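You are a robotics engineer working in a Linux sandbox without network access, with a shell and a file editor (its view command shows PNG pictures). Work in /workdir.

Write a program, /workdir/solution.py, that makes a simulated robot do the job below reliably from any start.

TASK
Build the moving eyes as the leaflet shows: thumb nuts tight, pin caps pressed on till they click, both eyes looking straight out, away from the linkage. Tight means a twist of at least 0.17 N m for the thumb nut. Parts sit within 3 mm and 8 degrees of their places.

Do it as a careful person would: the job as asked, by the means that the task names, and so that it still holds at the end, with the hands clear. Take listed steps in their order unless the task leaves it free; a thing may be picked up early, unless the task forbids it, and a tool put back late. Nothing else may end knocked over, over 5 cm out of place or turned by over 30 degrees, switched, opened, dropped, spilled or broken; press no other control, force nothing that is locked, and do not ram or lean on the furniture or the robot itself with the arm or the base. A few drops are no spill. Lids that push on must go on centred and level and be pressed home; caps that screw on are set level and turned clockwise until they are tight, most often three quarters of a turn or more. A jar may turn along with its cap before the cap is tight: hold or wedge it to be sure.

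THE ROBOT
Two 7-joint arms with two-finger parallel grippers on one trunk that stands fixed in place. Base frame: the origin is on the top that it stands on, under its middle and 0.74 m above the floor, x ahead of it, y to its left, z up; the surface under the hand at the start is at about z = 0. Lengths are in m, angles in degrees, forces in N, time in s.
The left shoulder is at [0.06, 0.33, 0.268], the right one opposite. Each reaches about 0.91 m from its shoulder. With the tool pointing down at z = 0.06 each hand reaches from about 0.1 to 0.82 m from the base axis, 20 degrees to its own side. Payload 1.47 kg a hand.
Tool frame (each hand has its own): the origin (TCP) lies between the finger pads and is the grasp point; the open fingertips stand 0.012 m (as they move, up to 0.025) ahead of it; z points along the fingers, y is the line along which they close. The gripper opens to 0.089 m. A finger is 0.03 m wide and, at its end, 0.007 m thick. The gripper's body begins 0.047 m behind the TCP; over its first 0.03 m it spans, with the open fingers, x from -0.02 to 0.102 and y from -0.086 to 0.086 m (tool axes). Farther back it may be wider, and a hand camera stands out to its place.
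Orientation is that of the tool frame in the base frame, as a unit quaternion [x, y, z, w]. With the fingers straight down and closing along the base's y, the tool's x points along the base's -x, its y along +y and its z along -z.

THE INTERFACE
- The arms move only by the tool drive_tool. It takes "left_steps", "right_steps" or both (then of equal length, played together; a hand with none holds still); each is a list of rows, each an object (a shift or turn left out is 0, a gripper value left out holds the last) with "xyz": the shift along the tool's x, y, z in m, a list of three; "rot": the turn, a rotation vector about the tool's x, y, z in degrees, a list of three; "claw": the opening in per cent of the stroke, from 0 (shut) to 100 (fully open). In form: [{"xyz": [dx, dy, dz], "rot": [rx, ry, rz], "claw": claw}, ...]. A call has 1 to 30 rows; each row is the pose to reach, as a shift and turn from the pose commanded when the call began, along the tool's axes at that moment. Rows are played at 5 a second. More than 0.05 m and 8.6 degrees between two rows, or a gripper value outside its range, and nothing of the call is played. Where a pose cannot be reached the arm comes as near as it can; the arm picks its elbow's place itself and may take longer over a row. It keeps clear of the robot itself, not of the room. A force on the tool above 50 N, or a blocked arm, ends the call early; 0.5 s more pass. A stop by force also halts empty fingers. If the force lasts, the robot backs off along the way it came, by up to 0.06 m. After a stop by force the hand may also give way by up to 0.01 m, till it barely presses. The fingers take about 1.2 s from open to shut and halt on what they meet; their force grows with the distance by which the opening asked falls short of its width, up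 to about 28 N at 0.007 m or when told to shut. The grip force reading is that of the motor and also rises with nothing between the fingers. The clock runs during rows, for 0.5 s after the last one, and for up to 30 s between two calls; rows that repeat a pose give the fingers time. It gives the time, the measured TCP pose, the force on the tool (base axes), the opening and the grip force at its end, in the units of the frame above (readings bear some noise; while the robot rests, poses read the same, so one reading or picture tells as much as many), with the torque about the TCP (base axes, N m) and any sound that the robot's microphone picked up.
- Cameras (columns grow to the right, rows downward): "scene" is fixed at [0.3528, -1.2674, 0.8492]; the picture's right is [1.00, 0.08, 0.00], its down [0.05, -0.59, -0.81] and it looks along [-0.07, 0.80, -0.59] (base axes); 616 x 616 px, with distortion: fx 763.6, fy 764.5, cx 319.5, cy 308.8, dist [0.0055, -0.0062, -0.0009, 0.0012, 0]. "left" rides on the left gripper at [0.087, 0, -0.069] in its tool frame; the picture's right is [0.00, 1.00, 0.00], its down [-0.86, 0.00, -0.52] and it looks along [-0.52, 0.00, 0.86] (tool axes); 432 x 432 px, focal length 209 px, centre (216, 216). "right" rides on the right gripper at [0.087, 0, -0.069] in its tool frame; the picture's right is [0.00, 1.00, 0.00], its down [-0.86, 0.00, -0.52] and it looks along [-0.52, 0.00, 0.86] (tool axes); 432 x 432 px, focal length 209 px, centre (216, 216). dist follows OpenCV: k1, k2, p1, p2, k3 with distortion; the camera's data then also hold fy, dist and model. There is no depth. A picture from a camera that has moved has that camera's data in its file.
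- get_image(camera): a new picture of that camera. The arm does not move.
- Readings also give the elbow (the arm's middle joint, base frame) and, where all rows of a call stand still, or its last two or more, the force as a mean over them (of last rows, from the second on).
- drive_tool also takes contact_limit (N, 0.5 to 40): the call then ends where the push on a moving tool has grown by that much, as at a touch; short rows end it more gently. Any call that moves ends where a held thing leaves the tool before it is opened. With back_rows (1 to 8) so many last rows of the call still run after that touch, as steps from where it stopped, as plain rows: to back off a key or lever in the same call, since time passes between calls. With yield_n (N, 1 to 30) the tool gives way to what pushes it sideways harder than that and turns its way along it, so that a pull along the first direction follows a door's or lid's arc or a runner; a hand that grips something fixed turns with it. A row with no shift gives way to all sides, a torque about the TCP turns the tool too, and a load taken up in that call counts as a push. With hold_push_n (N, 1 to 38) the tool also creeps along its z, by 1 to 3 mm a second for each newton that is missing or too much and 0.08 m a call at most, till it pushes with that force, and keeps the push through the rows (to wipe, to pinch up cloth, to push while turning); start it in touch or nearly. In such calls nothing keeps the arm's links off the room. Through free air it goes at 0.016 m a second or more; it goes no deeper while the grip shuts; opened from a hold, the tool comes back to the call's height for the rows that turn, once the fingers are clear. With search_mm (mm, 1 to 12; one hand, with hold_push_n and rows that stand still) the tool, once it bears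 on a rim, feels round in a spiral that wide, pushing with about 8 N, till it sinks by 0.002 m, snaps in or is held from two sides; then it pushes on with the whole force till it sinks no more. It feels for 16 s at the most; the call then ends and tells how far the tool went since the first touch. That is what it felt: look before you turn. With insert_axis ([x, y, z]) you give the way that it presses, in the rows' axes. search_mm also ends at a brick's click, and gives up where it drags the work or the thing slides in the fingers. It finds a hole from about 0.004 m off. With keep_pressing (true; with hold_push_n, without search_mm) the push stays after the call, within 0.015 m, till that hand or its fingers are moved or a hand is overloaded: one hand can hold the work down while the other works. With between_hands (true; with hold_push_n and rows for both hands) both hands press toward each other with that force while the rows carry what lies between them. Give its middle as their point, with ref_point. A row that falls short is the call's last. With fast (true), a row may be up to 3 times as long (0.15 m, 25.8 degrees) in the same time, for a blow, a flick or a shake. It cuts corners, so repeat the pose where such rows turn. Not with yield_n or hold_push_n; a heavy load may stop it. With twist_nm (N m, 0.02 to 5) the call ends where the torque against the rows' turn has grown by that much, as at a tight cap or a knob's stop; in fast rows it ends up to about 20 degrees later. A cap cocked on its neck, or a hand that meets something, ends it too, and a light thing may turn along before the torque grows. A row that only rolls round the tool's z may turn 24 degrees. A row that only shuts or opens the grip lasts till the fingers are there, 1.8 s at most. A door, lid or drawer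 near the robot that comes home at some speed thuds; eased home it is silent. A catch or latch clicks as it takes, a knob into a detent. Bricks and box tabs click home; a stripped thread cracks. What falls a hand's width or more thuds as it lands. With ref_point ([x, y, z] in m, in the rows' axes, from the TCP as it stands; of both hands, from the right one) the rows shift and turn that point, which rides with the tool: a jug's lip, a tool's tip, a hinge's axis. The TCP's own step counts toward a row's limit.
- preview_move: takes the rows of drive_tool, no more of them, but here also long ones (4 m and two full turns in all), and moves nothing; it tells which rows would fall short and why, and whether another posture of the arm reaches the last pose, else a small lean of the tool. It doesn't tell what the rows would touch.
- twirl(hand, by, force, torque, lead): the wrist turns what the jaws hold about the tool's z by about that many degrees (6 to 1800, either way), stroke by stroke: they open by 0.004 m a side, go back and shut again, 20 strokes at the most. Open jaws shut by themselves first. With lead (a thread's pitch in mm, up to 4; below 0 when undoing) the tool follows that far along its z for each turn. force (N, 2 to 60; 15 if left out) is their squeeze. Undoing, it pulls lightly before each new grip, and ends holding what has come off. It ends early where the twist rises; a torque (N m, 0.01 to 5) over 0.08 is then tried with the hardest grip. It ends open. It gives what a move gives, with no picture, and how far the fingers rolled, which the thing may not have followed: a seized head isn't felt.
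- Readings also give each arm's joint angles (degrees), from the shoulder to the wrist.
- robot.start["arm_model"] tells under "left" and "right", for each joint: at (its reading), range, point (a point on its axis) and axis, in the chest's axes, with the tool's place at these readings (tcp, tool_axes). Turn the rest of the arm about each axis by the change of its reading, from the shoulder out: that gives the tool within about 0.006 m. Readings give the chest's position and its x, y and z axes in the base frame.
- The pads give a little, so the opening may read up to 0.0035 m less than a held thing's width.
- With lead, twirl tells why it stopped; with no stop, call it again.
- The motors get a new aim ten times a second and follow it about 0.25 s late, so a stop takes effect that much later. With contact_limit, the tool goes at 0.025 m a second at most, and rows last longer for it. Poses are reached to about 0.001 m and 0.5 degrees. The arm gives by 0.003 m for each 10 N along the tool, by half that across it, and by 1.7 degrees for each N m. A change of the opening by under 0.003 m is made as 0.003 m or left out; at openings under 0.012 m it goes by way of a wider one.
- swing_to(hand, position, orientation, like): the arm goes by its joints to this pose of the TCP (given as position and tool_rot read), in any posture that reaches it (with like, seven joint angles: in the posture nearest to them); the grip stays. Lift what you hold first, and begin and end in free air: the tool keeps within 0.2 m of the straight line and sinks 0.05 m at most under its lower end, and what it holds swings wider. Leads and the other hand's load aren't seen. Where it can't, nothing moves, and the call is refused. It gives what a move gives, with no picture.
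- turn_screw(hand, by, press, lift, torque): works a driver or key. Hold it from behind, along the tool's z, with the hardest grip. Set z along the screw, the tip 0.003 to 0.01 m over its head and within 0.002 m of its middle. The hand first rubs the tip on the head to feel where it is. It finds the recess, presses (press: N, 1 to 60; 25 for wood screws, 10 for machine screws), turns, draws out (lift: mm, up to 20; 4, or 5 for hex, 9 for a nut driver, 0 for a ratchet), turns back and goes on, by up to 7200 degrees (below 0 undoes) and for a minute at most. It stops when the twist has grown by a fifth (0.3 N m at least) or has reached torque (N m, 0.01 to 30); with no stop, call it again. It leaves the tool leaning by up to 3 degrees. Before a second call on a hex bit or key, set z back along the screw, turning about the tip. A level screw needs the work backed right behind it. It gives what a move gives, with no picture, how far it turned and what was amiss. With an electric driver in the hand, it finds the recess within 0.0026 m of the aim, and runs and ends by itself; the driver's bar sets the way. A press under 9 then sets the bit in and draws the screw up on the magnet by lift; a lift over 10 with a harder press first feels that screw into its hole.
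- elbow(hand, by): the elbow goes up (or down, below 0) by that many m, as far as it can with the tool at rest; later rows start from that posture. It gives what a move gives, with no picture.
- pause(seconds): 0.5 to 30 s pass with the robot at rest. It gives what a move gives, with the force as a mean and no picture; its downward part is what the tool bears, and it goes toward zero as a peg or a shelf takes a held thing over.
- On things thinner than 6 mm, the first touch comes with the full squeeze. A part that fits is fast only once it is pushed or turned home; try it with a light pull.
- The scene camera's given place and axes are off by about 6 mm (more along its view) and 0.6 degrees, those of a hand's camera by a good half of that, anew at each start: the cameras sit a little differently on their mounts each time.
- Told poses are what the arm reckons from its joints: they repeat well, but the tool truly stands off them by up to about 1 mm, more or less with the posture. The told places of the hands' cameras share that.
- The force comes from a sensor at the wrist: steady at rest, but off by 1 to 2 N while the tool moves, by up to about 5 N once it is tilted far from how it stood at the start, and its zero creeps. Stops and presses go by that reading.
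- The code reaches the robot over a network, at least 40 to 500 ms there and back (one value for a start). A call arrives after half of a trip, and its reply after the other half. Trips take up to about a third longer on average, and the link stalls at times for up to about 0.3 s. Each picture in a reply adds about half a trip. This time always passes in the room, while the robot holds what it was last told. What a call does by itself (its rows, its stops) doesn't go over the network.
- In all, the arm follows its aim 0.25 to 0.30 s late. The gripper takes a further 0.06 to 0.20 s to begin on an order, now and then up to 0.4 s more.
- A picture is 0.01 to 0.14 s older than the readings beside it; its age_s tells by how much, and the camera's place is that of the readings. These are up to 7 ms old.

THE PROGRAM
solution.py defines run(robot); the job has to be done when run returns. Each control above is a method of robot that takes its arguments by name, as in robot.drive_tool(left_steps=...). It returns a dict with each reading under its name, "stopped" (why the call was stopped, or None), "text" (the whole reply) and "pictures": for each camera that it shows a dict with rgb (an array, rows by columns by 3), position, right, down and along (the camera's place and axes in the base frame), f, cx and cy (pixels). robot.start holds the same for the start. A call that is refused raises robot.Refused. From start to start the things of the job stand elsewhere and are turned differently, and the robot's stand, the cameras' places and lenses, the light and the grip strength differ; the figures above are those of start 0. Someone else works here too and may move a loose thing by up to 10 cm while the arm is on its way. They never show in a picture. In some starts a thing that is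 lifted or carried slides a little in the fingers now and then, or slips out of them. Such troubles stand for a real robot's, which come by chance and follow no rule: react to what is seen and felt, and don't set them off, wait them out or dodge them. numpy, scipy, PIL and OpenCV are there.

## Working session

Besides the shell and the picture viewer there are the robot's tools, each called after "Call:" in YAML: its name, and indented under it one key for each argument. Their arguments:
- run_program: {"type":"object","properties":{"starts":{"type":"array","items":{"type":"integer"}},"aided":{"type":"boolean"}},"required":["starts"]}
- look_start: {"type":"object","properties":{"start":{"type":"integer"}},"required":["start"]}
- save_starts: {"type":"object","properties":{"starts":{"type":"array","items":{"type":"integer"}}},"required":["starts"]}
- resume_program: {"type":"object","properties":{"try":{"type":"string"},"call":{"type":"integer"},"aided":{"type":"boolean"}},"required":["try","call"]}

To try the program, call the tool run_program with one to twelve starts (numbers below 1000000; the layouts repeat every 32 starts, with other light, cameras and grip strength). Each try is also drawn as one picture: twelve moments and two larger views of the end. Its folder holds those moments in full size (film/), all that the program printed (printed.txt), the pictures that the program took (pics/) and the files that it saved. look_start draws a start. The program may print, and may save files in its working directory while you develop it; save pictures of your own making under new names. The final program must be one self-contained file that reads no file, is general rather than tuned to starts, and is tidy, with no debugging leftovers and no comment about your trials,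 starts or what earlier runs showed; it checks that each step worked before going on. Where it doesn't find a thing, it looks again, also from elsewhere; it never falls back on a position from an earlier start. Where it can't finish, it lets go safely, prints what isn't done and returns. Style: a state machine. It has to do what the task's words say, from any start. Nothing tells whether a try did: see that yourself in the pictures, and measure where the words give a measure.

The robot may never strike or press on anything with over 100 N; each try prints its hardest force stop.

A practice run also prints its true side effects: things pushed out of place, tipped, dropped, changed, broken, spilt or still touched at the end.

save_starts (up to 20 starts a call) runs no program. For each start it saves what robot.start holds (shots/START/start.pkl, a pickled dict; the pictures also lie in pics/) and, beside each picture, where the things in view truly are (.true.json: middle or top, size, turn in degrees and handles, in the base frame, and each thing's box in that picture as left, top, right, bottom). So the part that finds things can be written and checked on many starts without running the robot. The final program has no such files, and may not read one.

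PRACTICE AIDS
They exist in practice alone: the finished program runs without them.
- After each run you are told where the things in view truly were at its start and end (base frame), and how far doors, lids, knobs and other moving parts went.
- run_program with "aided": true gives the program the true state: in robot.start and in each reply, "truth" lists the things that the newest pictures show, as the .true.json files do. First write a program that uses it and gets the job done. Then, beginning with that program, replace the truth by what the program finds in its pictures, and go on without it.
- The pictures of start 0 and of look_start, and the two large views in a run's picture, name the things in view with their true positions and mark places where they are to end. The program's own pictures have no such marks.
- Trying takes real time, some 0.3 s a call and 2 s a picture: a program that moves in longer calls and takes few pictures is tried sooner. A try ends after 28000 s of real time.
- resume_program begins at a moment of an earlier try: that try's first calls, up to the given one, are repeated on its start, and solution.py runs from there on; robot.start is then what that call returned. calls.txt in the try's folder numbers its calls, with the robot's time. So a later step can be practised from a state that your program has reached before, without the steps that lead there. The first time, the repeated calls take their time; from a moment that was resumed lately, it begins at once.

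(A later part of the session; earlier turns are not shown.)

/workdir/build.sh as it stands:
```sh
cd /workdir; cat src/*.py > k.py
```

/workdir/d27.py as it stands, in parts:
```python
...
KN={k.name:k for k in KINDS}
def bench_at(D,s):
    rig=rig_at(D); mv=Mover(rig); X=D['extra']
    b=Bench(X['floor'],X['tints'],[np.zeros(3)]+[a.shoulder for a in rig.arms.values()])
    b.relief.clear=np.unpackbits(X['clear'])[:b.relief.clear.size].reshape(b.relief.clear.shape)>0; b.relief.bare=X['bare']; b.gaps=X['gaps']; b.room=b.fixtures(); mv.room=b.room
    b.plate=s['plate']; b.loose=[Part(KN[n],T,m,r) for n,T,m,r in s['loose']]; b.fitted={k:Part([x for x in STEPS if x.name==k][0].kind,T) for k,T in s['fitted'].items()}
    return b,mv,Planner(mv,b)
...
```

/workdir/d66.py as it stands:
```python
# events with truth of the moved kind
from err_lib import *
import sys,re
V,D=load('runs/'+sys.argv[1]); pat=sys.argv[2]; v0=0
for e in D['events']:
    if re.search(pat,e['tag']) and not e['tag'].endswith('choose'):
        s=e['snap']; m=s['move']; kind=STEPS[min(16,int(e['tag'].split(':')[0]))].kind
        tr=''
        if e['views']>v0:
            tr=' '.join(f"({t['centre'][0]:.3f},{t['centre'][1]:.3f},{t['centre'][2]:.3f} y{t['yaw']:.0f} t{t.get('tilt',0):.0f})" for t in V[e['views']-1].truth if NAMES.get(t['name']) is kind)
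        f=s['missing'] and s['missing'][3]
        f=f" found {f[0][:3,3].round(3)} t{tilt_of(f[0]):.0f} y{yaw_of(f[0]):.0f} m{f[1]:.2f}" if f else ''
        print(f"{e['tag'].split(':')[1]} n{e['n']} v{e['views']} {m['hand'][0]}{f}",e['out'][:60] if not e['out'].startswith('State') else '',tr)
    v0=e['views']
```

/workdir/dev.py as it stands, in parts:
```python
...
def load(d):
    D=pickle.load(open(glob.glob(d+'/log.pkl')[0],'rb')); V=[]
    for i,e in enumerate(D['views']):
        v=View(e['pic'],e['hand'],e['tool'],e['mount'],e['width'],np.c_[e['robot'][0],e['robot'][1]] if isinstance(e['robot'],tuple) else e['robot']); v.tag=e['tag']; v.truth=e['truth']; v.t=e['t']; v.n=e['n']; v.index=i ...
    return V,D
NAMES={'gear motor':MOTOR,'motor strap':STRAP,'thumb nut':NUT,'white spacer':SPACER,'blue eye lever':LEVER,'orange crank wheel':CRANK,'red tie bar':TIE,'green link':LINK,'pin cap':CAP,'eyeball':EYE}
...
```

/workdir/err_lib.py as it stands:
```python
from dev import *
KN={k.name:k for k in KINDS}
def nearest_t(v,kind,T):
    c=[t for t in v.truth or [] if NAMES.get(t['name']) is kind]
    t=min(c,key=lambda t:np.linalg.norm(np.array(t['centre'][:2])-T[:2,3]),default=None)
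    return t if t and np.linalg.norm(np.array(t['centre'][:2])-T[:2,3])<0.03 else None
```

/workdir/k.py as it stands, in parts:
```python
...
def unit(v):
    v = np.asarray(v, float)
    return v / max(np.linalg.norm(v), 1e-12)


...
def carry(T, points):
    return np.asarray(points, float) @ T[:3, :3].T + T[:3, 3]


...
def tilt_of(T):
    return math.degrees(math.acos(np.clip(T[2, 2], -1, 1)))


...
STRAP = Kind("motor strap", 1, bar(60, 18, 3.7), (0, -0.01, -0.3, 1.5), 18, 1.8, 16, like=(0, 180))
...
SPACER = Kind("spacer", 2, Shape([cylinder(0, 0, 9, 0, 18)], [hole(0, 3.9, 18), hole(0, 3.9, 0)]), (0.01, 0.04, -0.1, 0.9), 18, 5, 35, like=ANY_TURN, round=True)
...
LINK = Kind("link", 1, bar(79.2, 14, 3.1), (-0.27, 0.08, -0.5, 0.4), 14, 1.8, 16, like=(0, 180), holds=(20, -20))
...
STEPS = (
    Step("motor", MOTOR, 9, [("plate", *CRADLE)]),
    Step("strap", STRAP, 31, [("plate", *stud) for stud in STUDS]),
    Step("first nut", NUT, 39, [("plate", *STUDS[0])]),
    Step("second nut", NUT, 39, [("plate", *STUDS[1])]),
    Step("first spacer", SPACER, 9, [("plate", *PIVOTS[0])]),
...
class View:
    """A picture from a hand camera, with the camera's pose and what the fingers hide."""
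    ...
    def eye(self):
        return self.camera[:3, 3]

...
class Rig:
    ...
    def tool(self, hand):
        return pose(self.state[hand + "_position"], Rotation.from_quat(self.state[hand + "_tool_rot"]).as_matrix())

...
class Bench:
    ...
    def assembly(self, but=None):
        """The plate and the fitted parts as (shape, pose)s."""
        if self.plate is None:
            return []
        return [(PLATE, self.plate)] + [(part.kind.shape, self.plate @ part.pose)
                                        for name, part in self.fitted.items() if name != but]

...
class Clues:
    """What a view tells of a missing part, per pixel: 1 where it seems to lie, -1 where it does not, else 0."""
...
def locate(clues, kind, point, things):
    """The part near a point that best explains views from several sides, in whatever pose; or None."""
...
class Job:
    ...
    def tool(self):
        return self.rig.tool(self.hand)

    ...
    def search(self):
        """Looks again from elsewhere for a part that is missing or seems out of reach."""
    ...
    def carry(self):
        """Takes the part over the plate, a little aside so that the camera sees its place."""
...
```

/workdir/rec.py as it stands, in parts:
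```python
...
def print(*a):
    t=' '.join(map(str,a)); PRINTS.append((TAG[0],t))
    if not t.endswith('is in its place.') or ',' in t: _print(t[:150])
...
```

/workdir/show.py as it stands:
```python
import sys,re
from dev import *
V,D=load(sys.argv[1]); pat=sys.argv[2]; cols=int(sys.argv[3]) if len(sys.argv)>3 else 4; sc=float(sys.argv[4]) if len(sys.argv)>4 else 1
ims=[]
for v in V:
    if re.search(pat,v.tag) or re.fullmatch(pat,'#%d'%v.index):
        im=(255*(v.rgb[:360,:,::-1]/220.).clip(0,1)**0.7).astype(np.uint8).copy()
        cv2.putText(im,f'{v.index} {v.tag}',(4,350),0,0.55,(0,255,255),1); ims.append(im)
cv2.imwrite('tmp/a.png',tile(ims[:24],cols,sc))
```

View /workdir/tmp/a.png

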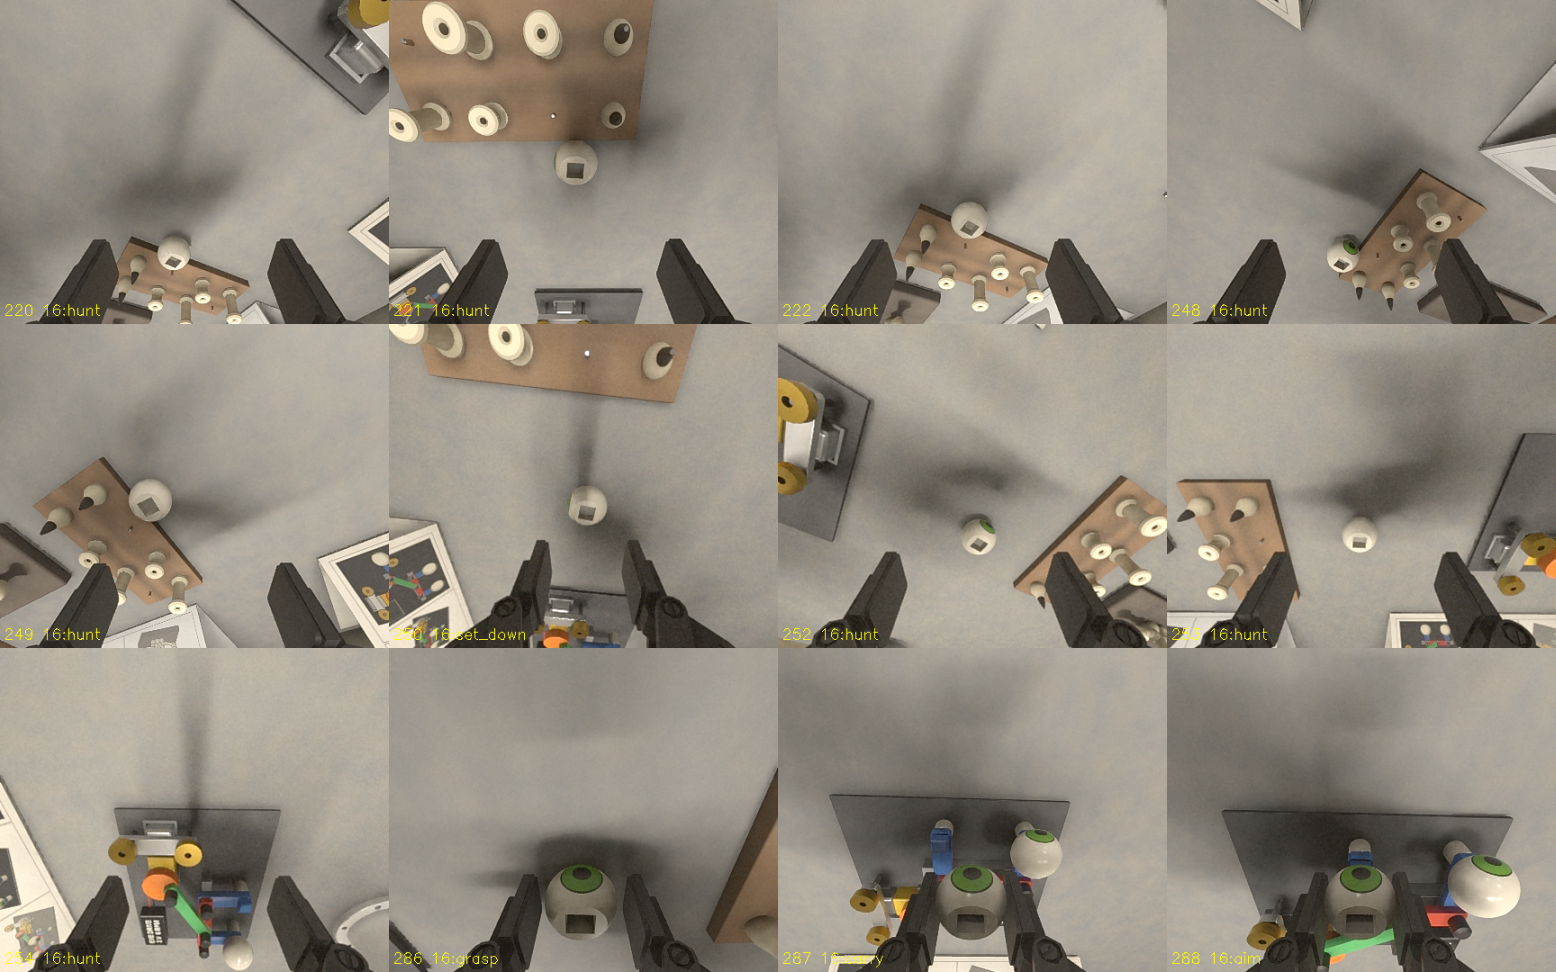

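```bash
cd /workdir && sed -n 1,30p d27.py; cat src/c_shapes.py | sed -n 1,162p | grep -n "class \|def " ; sed -n 1,58p src/j_table.py
```

```text
from fake import *
import sys,re
np.set_printoptions(precision=3,suppress=True)
KN={k.name:k for k in KINDS}
def bench_at(D,s):
    rig=rig_at(D); mv=Mover(rig); X=D['extra']
    b=Bench(X['floor'],X['tints'],[np.zeros(3)]+[a.shoulder for a in rig.arms.values()])
    b.relief.clear=np.unpackbits(X['clear'])[:b.relief.clear.size].reshape(b.relief.clear.shape)>0; b.relief.bare=X['bare']; b.gaps=X['gaps']; b.room=b.fixtures(); mv.room=b.room
    b.plate=s['plate']; b.loose=[Part(KN[n],T,m,r) for n,T,m,r in s['loose']]; b.fitted={k:Part([x for x in STEPS if x.name==k][0].kind,T) for k,T in s['fitted'].items()}
    return b,mv,Planner(mv,b)
def desc(m):
    if m is None: return None
    G=m.spot@m.grasp; x=carry(inverse(m.pick),carry(m.part.pose,m.part.kind.middle))
    return f"score {m.score:.2f} {m.hand} w{m.width*1e3:.0f} lean {180-tilt_of(m.pick):.0f}->{180-tilt_of(G):.0f} tilt->{tilt_of(m.spot):.0f} fall {carry(m.spot,m.part.kind.shape.corners)[:,2].min()*1e3:.1f} com {x*1e3}"
if __name__=='__main__':
    D=pickle.load(open('runs/021_start12/log.pkl','rb')); s=[e for e in D['events'] if e['tag']=='4:choose'][0]['snap']
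    b,mv,pl=bench_at(D,s); spot=pl.free_spots(HANDS,b.plate[:3,3])[0]; print(spot)
    for kind,R in ((EYE,turned(y=144)),(EYE,turned(y=170)),(NUT,turned(y=180))) if len(sys.argv)>1 else ((SPACER,turned(y=90)),(CAP,turned(y=90)),(CAP,turned(y=180)),(NUT,turned(y=90)),(NUT,turned(y=180)),(NUT,turned(y=37)),(CRANK,turned(y=90)),(CRANK,turned(y=150)),(EYE,turned(y=144)),(EYE,turned(y=90)),
                   (LEVER,turned(x=90)),(LEVER,turned(x=180)@turned(y=8)),(TIE,turned(x=90)),(TIE,turned(x=117)),(LINK,turned(x=90)),(STRAP,turned(x=90)),(MOTOR,turned(x=90)),(MOTOR,turned(x=140))):
        T=flat(*spot[:2],-carry(R,kind.shape.corners)[:,2].min(),40)@R; t0=time.time()
        print(kind.name,round(tilt_of(T)),desc(plan_rescue(pl,Part(kind,T))),f'{time.time()-t0:.0f}s')
8:def circle(x, y, radius, sides=24):
13:def rectangle(x0, x1, y0, y1, corner=0.0):
21:def level(outline, z):
25:def edge(a, b, normal, other, weight=1.0, sharp=True):
33:def mark(ring, normal=UP, weight=1.0):
38:class Solid:
43:    def wire(self, spacing):
52:class Prism(Solid):
55:    def __init__(self, outline, z0, z1, top=1.0, side=1.0, foot=0.6):
69:def box(x0, x1, y0, y1, z0, z1, corner=0.0, **weights):
73:def cylinder(x, y, radius, z0, z1, **weights):
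77:class Hull(Solid):
80:    def __init__(self, points):
85:class RoundedBox(Hull):
88:    def __init__(self, low, high, radius):
99:class Ball(Hull):
102:    def __init__(self, height, radius):
107:    def limb(self, eye):
121:class Shape:
124:    def __init__(self, solids, marks=()):
134:    def samples(self, eye):
138:    def facing(self, samples, eye):
143:    def hides(self, eye, points, margin):
160:    def distance(self, points):


# ---------------------------------------------------------------- the bare table and what stands on it

def pixel_grid(view):
    rows, columns = np.mgrid[:view.rgb.shape[0], :view.rgb.shape[1]]
    return np.dstack([columns, rows])


def in_front(view, floor):
    """A mask of the pixels that show the table's level, before the leaflets and not far off."""
    ground = view.on_level(pixel_grid(view), 0.0)
    behind = carry(inverse(floor), ground)[..., 1]
    return (behind < -0.02) & (behind > -0.5) & (np.linalg.norm(ground - view.eye, axis=2) < 0.7) & ~view.blocked


def table_tint(views, floor):
    """The commonest tint before the leaflets, as a camera renders it."""
    tints = np.vstack([cv2.GaussianBlur(view.colour, (0, 0), 2)[in_front(view, floor)][:, 1:] for view in views])
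    counts, *ticks = np.histogram2d(*tints.T, bins=100, range=[(-0.25, 0.25)] * 2)
    peak = np.unravel_index(ndimage.gaussian_filter(counts, 1).argmax(), counts.shape)
    return np.median(tints[np.linalg.norm(tints - [ticks[0][peak[0]], ticks[1][peak[1]]], axis=1) < 0.015], axis=0)


def smooth_table(view, tint, floor, hidden):
    """A mask of the wide, smooth stretches that have the table's tint."""
    slope = np.sqrt(cv2.GaussianBlur(view.slopes[..., 2], (0, 0), 0.7))
    likely = (np.linalg.norm(cv2.GaussianBlur(view.colour, (0, 0), 1.2)[..., 1:] - tint, axis=2) < 0.04) & ~hidden
    front = in_front(view, floor) & likely
    if not front.any():
        return front
    smooth = likely & (slope < 0.012 + 1.6 * np.median(slope[front]))
    labels, count = ndimage.label(grown(~grown(~smooth, 1), 1))
    areas = np.bincount(labels[front], minlength=count + 1) * (view.eye[2] / view.f) ** 2
    areas[0] = 0
    return (areas > 0.003)[labels]


class Scene:
    """A view split into the bare table and the patches that stand out from it."""

    def __init__(self, view, tint, floor, hidden):
        self.view, self.hidden = view, hidden
        smooth = smooth_table(view, tint, floor, hidden)
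        weighted = np.dstack([view.colour, np.ones(smooth.shape)]).astype(np.float32) * smooth[..., None]
        spread_out = sum(weight * cv2.GaussianBlur(weighted, (0, 0), size) for size, weight in ((4, 1), (20, 0.01)))
        self.contrast = view.colour - spread_out[..., :3] / np.maximum(spread_out[..., 3:], 1e-9)
        alike = np.linalg.norm(self.contrast * [1, 1.6, 1.6], axis=2) < 0.13
        self.table = ndimage.binary_propagation(smooth, mask=smooth | (alike & grown(smooth, 5) & ~hidden))

    def patches(self):
        """Yields a mask for each patch of a part's size that lies mostly amid the table."""
        rest = ndimage.binary_fill_holes(~self.table & ~self.hidden)
        labels, _ = ndimage.label(grown(~grown(~rest, 1), 1))
        for label, window in enumerate(ndimage.find_objects(labels), 1):
            rows, columns = np.nonzero(labels[window] == label)
            points = self.view.on_level(np.c_[columns + window[1].start, rows + window[0].start], 0.008)
            if len(points) > 20 and 0.009 < np.ptp(points, axis=0).max() < 0.135:
```

```bash
cd /workdir && python3 d66.py 035_start62 '^10:' | cut -c1-190 | head -12; python3 d66.py 035_start48 '^2:' | cut -c1-190 | head -8;  python3 d66.py 035_start33 '^16:' | cut -c1-190 | head -14; python3 d66.py 035_start35 '^16:' | cut -c1-190 | head -10
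```

```text
approach n674 v143 r  (0.348,-0.485,0.004 y60 t0)
grasp n679 v144 r  (0.348,-0.485,0.004 y60 t0)
carry n684 v145 r  (0.360,-0.117,0.081 y160 t0)
aim n688 v145 r Trouble('DROPPED') 
recover n691 v146 r  (0.352,-0.139,0.061 y160 t49)
hunt n703 v149 r found [ 0.351 -0.142  0.059] t49 y160 m0.52  (0.352,-0.139,0.061 y160 t49)
rescue n703 v149 r Trouble('the fallen link cannot be taken hold of') 
recover n704 v150 r  (0.352,-0.139,0.061 y160 t49)
hunt n715 v153 r found [ 0.351 -0.141  0.059] t50 y-20 m0.50  (0.352,-0.139,0.061 y160 t49)
hunt n725 v156 r found [ 0.351 -0.141  0.059] t48 y-20 m0.54  (0.352,-0.139,0.061 y160 t49)
rescue n725 v156 r Trouble('the fallen link cannot be taken hold of') 
recover n726 v157 r  (0.352,-0.139,0.061 y160 t49)
approach n151 v36 l  (0.520,-0.250,0.007 y94 t0) (0.340,-0.134,0.007 y-2 t0)
grasp n156 v37 l  (0.520,-0.250,0.007 y94 t0) (0.340,-0.134,0.007 y-2 t0)
carry n160 v38 l  (0.520,-0.250,0.007 y94 t0) (0.201,-0.323,0.070 y-31 t0)
aim n166 v39 l Trouble('DROPPED') (0.520,-0.250,0.007 y94 t0) (0.218,-0.341,0.057 y-30 t0)
recover n169 v40 l  (0.520,-0.250,0.007 y94 t0) (0.243,-0.315,0.016 y-135 t180)
hunt n188 v43 l found [ 0.246 -0.315  0.008] t19 y-0 m0.59  (0.520,-0.250,0.007 y94 t0) (0.243,-0.315,0.016 y-135 t180)
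rescue n188 v43 l Trouble('the fallen thumb nut cannot be taken hold of') 
recover n189 v44 l  (0.520,-0.250,0.007 y94 t0) (0.243,-0.315,0.016 y-135 t180)
approach n1244 v231 l  (0.241,-0.237,0.017 y172 t0) (0.259,-0.134,0.054 y-47 t0)
approach n1248 v232 l  (0.241,-0.237,0.017 y172 t0) (0.259,-0.134,0.054 y-47 t0)
grasp n1253 v233 l  (0.241,-0.237,0.017 y172 t0) (0.259,-0.134,0.054 y-47 t0)
carry n1262 v233 l Trouble('DROPPED') 
recover n1264 v234 l  (0.290,-0.144,0.027 y155 t144) (0.259,-0.134,0.054 y-45 t0)
hunt n1276 v237 l  (0.290,-0.144,0.027 y155 t144) (0.259,-0.134,0.054 y-45 t0)
hunt n1287 v240 l  (0.290,-0.144,0.027 y155 t144) (0.259,-0.134,0.054 y-45 t0)
hunt n1298 v243 l  (0.290,-0.144,0.027 y155 t144) (0.259,-0.134,0.054 y-45 t0)
hunt n1302 v244 l  (0.290,-0.144,0.027 y155 t144) (0.259,-0.134,0.054 y-45 t0)
hunt n1305 v245 l  (0.290,-0.144,0.027 y155 t144) (0.259,-0.134,0.054 y-45 t0)
hunt n1309 v246 l  (0.290,-0.144,0.027 y155 t144) (0.259,-0.134,0.054 y-45 t0)
hunt n1313 v247 l  (0.290,-0.144,0.027 y155 t144) (0.259,-0.134,0.054 y-45 t0)
hunt n1316 v248 l  (0.290,-0.144,0.027 y155 t144) (0.259,-0.134,0.054 y-45 t0)
hunt n1319 v249 l  (0.290,-0.144,0.027 y155 t144) (0.259,-0.134,0.054 y-45 t0)
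approach n1155 v223 l  (0.256,-0.133,0.054 y-47 t0) (0.257,0.085,0.017 y-84 t0)
grasp n1160 v224 l  (0.256,-0.133,0.054 y-47 t0) (0.257,0.085,0.017 y-84 t0)
carry n1167 v224 l Trouble('DROPPED') 
recover n1169 v225 l  (0.257,-0.133,0.054 y-47 t0) (0.288,-0.162,0.029 y59 t102)
hunt n1182 v228 l found [ 0.278 -0.158  0.026] t73 y-125 m0.36  (0.257,-0.133,0.054 y-47 t0) (0.288,-0.162,0.029 y59 t102)
hunt n1193 v231 l found [ 0.28 -0.16  0.02] t45 y-147 m0.50  (0.257,-0.133,0.054 y-47 t0) (0.288,-0.162,0.029 y59 t102)
hunt n1204 v234 l found [ 0.28 -0.16  0.02] t45 y-147 m0.50  (0.257,-0.133,0.054 y-47 t0) (0.288,-0.162,0.029 y59 t102)
rescue n1204 v234 l Trouble('the fallen eyeball cannot be taken hold of') 
recover n1205 v235 l  (0.257,-0.133,0.054 y-47 t0) (0.288,-0.162,0.029 y59 t102)
hunt n1215 v238 l  (0.257,-0.133,0.054 y-47 t0) (0.288,-0.162,0.029 y59 t102)Traceback (most recent call last):
  File "/workdir/d66.py", line 13, in <module>
    print(f"{e['tag'].split(':')[1]} n{e['n']} v{e['views']} {m['hand'][0]}{f}",e['out'][:60] if not e['out'].startswith('State') else '',tr)
                                                              ~^^^^^^^^
TypeError: 'NoneType' object is not subscriptable
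```

```bash
cd /workdir && sed -i "s/{m\['hand'\]\[0\]}/{m and m['hand'][0]}/" d66.py && cat > d67.py <<'EOF'
# builds the locate benchmark: hunts whose point is near a true part of the kind
from d27 import *
from dev import load,NAMES
import glob,os
os.makedirs('tmp/loc',exist_ok=True); n=0
for d in sys.argv[1:]:
    V,D=load(d); v0=0; prev=None; seen=collections.Counter()
    for e in D['events']:
        if e['tag'].endswith(':hunt') and e['views']-v0>=2 and prev['missing']:
            views=V[v0:min(e['views'],v0+3)]; kind=KN[prev['missing'][0]]; s=e['snap']
            ex=s['missing'][2] if s['missing'] else None
            if ex is not None and len(ex)==len(prev['missing'][2]): prev=s; v0=e['views']; continue
            ts=[t for v in views for t in v.truth if NAMES.get(t['name']) is kind]
            fitted=[(s['plate']@T)[:3,3] for k,T in prev['fitted'].items() if [x for x in STEPS if x.name==k][0].kind is kind]
            sound=[T[:3,3] for nme,T,_,_ in prev['loose'] if nme==kind.name]
            ts=[t for t in ts if all(np.linalg.norm(np.array(t['centre'][:2])-f[:2])>0.008 for f in fitted)]
            if ex is None:
                # the point is where the lines of sight meet
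                A=np.zeros((2,2));bb=np.zeros(2)
                for v in views:
                    u=unit(v.tool[:2,0]);M=np.eye(2)-np.outer(u,u);A+=M;bb+=M@v.tool[:2,3]
                point=np.r_[np.linalg.lstsq(A,bb,rcond=1e-3)[0],0.004]
            else: point=ex[-1]
            t=min(ts,key=lambda t:np.linalg.norm(np.array(t['centre'][:2])-point[:2]),default=None)
            if t and abs(np.array(t['centre'][:2])-point[:2]).max()>0.075: t=None
            key=(e['tag'],t and tuple(np.round(t['centre'],2))); seen[key]+=1
            if seen[key]<=2:
                loose=[x for x in s['loose'] if x[0]!=kind.name or t is None or np.linalg.norm(x[1][:2,3]-t['centre'][:2])>0.03]
                pickle.dump(dict(run=d,tag=e['tag'],views=[D['views'][v.index] for v in views],kind=kind.name,point=point,truth=t,snap={**s,'loose':loose,'fitted':prev['fitted']},extra=D['extra'],start=D['start'],calls=D['calls'][:1]),open(f'tmp/loc/{d[5:]}_{v0}.pkl','wb')); n+=1
        prev=e['snap']; v0=e['views']
print(n)
EOF
rm -rf tmp/loc; python3 d67.py runs/035_* runs/031_* runs/028_*; python3 - <<'EOF'
import pickle,glob
for f in sorted(glob.glob('/workdir/tmp/loc/*'))[:40]:
    c=pickle.load(open(f,'rb'))
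    if c['truth']: print(c['truth']); break
EOF
sed -n 1,25p fake.py; sed -n 99,162p src/c_shapes.py
```

```text
104
{'name': 'pin cap', 'centre': [0.373, -0.219, 0.061], 'size': [0.014, 0.014, 0.013], 'yaw': 179.0, 'tilt': 0, 'foot_top_z': [0.055, 0.068]}
from dev import *
class Fake:
    class Refused(Exception): pass
    def __init__(s,start): s.start=start
    def preview_move(s,**k): return {'text':'ok'}
def rig_at(D,n=None):
    r=Rig(Fake(D['start']))
    for c in D['calls']:
        if n is not None and c[0]>n: break
        if 'left_position' in c[3]: r.state=c[3]
    return r
class Ball(Hull):
    """A sphere about the z axis, cut off flat at z = 0."""

    def __init__(self, height, radius):
        super().__init__(np.vstack([level(circle(0, 0, radius * math.cos(a), 14), max(0.0, height + radius * math.sin(a)))
                                    for a in np.radians([-45, -22, 0, 22, 45, 67, 85])]) / MM)
        self.centre, self.radius = UP * height * MM, radius * MM

    def limb(self, eye):
        """Edge samples on the outline as it is seen from the eye."""
        sight = eye - self.centre
        toward, sine = unit(sight), min(self.radius / np.linalg.norm(sight), 0.99)
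        u = unit(np.cross(toward, [0.3, 0.5, 0.1]))
        v = np.cross(toward, u)
        a = np.arange(72)[:, None] * np.pi / 36
        radius = self.radius * math.sqrt(1 - sine ** 2)
        points = self.centre + toward * self.radius * sine + radius * (np.cos(a) * u + np.sin(a) * v)
        steps = radius * np.pi / 36 * (np.cos(a) * v - np.sin(a) * u)
        samples = np.c_[points, steps, np.tile(np.r_[toward, -toward, 1, 1], (72, 1))]
        return samples[points[:, 2] > MM]


class Shape:
    """A rigid thing made of convex solids, with the edges that a camera can see."""

    def __init__(self, solids, marks=()):
        self.solids = solids
        edges = np.vstack([s.edges for s in solids] + list(marks))
        self.edges = edges[edges[:, 12] > 0]
        self.corners = np.vstack([s.corners for s in solids])
        self.spheres = []
        for solid in solids:
            centre = (solid.corners.min(0) + solid.corners.max(0)) / 2
            self.spheres.append((centre, np.linalg.norm(solid.corners - centre, axis=1).max()))

    def samples(self, eye):
        """The edge samples that face the eye (given in the shape's frame)."""
        return np.vstack([self.edges] + [s.limb(eye) for s in self.solids if isinstance(s, Ball)])

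    def facing(self, samples, eye):
        sight = eye - samples[:, :3]
        first, second = (sight * samples[:, 6:9]).sum(1) > 0, (sight * samples[:, 9:12]).sum(1) > 0
        return np.where(samples[:, 13] > 0, first | second, first ^ second)

    def hides(self, eye, points, margin):
        """Which points lie behind or within the solids, grown by the margin."""
        rays = points - eye
        units = rays / np.linalg.norm(rays, axis=1)[:, None]
        hidden = np.zeros(len(points), bool)
        for solid, (centre, radius) in zip(self.solids, self.spheres):
            offset = centre - eye
            near = np.flatnonzero(offset @ offset - (units @ offset) ** 2 < (radius + 2 * abs(margin)) ** 2)
            if len(near):
                room = solid.planes[:, 3] + margin - solid.planes[:, :3] @ eye
                speed = rays[near] @ solid.planes[:, :3].T + 1e-12
                when = room / speed
                enter = np.where(speed < 0, when, 0).max(1)
                leave = np.where(speed > 0, when, 1).min(1)
                hidden[near] |= enter < np.minimum(leave, 1)
        return hidden

    def distance(self, points):
        """How far each point lies outside the shape (a lower bound; below 0 inside)."""
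        return np.min([(points @ s.planes[:, :3].T - s.planes[:, 3]).max(1) for s in self.solids], axis=0)
```

```bash
cd /workdir && cat > d68.py <<'EOF'
# runs the locate benchmark
from d27 import *
import glob,multiprocessing as mp
def case(f):
    c=pickle.load(open(f,'rb')); b,mv,pl=bench_at(c,c['snap']); kind=KN[c['kind']]
    views=[View(e['pic'],e['hand'],e['tool'],e['mount'],e['width'],e['robot']) for e in c['views']]
    things=b.room+b.assembly()+[(p.kind.shape,p.pose) for p in b.loose]
    return c,b,pl,kind,views,things
def mid(kind,T): return carry(T,(kind.shape.corners.min(0)+kind.shape.corners.max(0))/2)
def one(f):
    c,b,pl,kind,views,things=case(f); t=c['truth']; t0=time.time()
    p=locate([Clues(v,kind,b.tints[v.hand],things) for v in views],kind,c['point'],things)
    r=dict(f=f[8:-4],kind=kind.name,t=t,merit=p.merit if p else 0,pose=p and p.pose,dt=time.time()-t0)
    if p and t:
        sym=kind in (STRAP,SPACER,LINK); tt=min(t['tilt'],180-t['tilt']) if sym else t['tilt']
        r['d']=np.linalg.norm(mid(kind,p.pose)-t['centre'])*1e3; r['dtilt']=abs(tilt_of(p.pose)-tt); r['tilt']=tilt_of(p.pose)
    return r
def good(r): return r.get('d',99)<4 and r.get('dtilt',99)<10
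if __name__=='__main__':
    import re
    F=sorted(glob.glob('tmp/loc/*'))
    if len(sys.argv)>2: F=[f for f in F if re.search(sys.argv[2],pickle.load(open(f,'rb'))['kind']+f)]
    R=mp.Pool(2).map(one,F,1); pickle.dump(R,open(f'tmp/loc_{sys.argv[1]}.pkl','wb'))
    P=[r for r in R if r['t']]
    print('present',len(P),'good',sum(map(good,P)),'good&sure',sum(good(r) and r['merit']>0.5 for r in P),'bad&sure',sum(not good(r) and r['merit']>0.48 for r in P),'time %.1f'%np.mean([r['dt'] for r in R]))
    for r in P:
        if not good(r) or r['merit']<0.5: print(f"{r['f']:18s}{r['kind']:11s} z{r['t']['centre'][2]*1e3:.0f} t{r['t']['tilt']:<4d} -> m{r['merit']:.2f} d{r.get('d',0):.1f} t{r.get('tilt',0):.0f}")
    print('absent',[(r['f'][2:],r['kind'][:5],round(r['merit'],2)) for r in R if not r['t'] and r['merit']>0.3],len(R)-len(P))
EOF
sh build.sh; export OMP_NUM_THREADS=1 OPENBLAS_NUM_THREADS=1; time python3 d68.py base
```

```text
present 85 good 57 good&sure 50 bad&sure 5 time 3.3
028_start0_138    pin cap     z61 t0    -> m0.23 d45.2 t85
028_start0_194    pin cap     z61 t0    -> m0.31 d48.6 t130
028_start20_173   eyeball     z26 t0    -> m0.42 d3.3 t33
028_start20_176   eyeball     z26 t0    -> m0.00 d0.0 t0
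031_start48_133   thumb nut   z45 t180  -> m0.48 d3.2 t1
035_start33_146   pin cap     z16 t180  -> m0.40 d1.3 t90
035_start33_149   pin cap     z16 t180  -> m0.32 d99.5 t43
035_start33_202   pin cap     z8 t134  -> m0.63 d1.3 t60
035_start33_234   eyeball     z27 t144  -> m0.00 d0.0 t0
035_start33_237   eyeball     z27 t144  -> m0.00 d0.0 t0
035_start35_196   eyeball     z18 t144  -> m0.48 d0.9 t143
035_start35_203   eyeball     z17 t0    -> m0.50 d1.7 t1
035_start35_225   eyeball     z29 t102  -> m0.36 d5.9 t73
035_start35_228   eyeball     z29 t102  -> m0.50 d5.3 t45
035_start36_102   spacer      z18 t0    -> m0.39 d3.8 t1
035_start36_111   spacer      z18 t0    -> m0.43 d2.2 t11
035_start36_118   spacer      z9 t0    -> m0.49 d1.7 t1
035_start36_219   eyeball     z17 t177  -> m0.00 d0.0 t0
035_start36_222   eyeball     z17 t177  -> m0.00 d0.0 t0
035_start36_251   eyeball     z17 t180  -> m0.00 d0.0 t0
035_start36_322   eyeball     z17 t0    -> m0.33 d4.3 t92
035_start36_329   eyeball     z20 t62   -> m0.00 d0.0 t0
035_start36_372   eyeball     z18 t144  -> m0.00 d0.0 t0
035_start36_375   eyeball     z18 t144  -> m0.36 d0.9 t147
035_start36_392   eyeball     z17 t180  -> m0.00 d0.0 t0
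035_start36_395   eyeball     z17 t180  -> m0.00 d0.0 t0
035_start36_443   eyeball     z17 t0    -> m0.40 d2.9 t105
035_start36_446   eyeball     z17 t0    -> m0.43 d4.2 t75
035_start36_460   eyeball     z17 t180  -> m0.00 d0.0 t0
035_start36_463   eyeball     z17 t180  -> m0.00 d0.0 t0
035_start37_105   spacer      z18 t0    -> m0.50 d0.7 t0
035_start48_40    thumb nut   z16 t180  -> m0.59 d2.3 t19
035_start48_44    thumb nut   z16 t180  -> m0.54 d3.8 t2
035_start62_150   link        z61 t49   -> m0.50 d0.9 t50
035_start62_30    motor strap z4 t180  -> m0.41 d5.2 t12
absent [('8_start29_26', 'gear ', np.float64(0.52))] 19
real	2m50.834s
user	5m19.849s
sys	0m15.460s
```

```bash
cd /workdir && cp -r src tmp/src_035 && sed -n 1,58p src/e_vision.py && python3 show.py runs/035_start48 '#(40|41|42)' 3 1 && cp tmp/a.png tmp/b.png && python3 show.py runs/035_start33 '#(146|147|148|202|203|204|234|235|236)' 3 1 && python3 - <<'EOF'
import cv2,numpy as np
a=cv2.imread('/workdir/tmp/a.png');b=cv2.imread('/workdir/tmp/b.png');cv2.imwrite('/workdir/tmp/a.png',np.vstack([b,a]))
EOF
```

```text
# ---------------------------------------------------------------- pictures and edge fitting

GRIPPER_ROW = 352
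EDGE_CONTRAST = 0.035


def grown(mask, pixels):
    disc = cv2.getStructuringElement(cv2.MORPH_ELLIPSE, (2 * pixels + 1,) * 2)
    return cv2.dilate(mask.astype(np.uint8), disc) > 0


class View:
    """A picture from a hand camera, with the camera's pose and what the fingers hide."""

    def __init__(self, picture, hand, tool, mount, width, robot):
        self.rgb = picture["rgb"]
        self.f, self.centre = picture["f"], np.array([picture["cx"], picture["cy"]]) - 0.5
        self.hand, self.tool, self.mount, self.width, self.robot = hand, tool, mount, width, robot
        red, green, blue = np.log(self.rgb.astype(np.float32) + 20).transpose(2, 0, 1)
        light = cv2.GaussianBlur((red + green + blue) / 3, (0, 0), 0.6)
        tints = cv2.GaussianBlur(np.dstack([0.6 * (red - green), 0.6 * ((red + green) / 2 - blue)]), (0, 0), 0.8)
        self.colour = np.dstack([light, tints])

    @property
    def camera(self):
        return self.tool @ self.mount

    @property
    def eye(self):
        return self.camera[:3, 3]

    def pixels(self, local):
        """Pixels of points in the camera's frame."""
        return self.centre + self.f * local[..., :2] / np.maximum(local[..., 2:], 1e-3)

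    def project(self, points):
        return self.pixels(carry(inverse(self.camera), points))

    def rays(self, pixels):
        xy = (np.asarray(pixels, float) - self.centre) / self.f
        return np.concatenate([xy, np.ones_like(xy[..., :1])], -1) @ self.camera[:3, :3].T

    def on_level(self, pixels, z):
        rays = self.rays(pixels)
        return self.eye + rays * ((z - self.eye[2]) / np.minimum(rays[..., 2:], -1e-3))

    def inside(self, pixels, border=3):
        u, v = pixels[..., 0], pixels[..., 1]
        return (u > border) & (v > border) & (u < self.rgb.shape[1] - 1 - border) & (v < GRIPPER_ROW)

    def sample(self, image, pixels):
        pixels = np.asarray(pixels, np.float32)
        rows = pixels.reshape(-1, pixels.shape[-2], 2)
        values = cv2.remap(image, rows, None, cv2.INTER_LINEAR, borderMode=cv2.BORDER_REPLICATE)
        return values.reshape(pixels.shape[:-1] + image.shape[2:])
```

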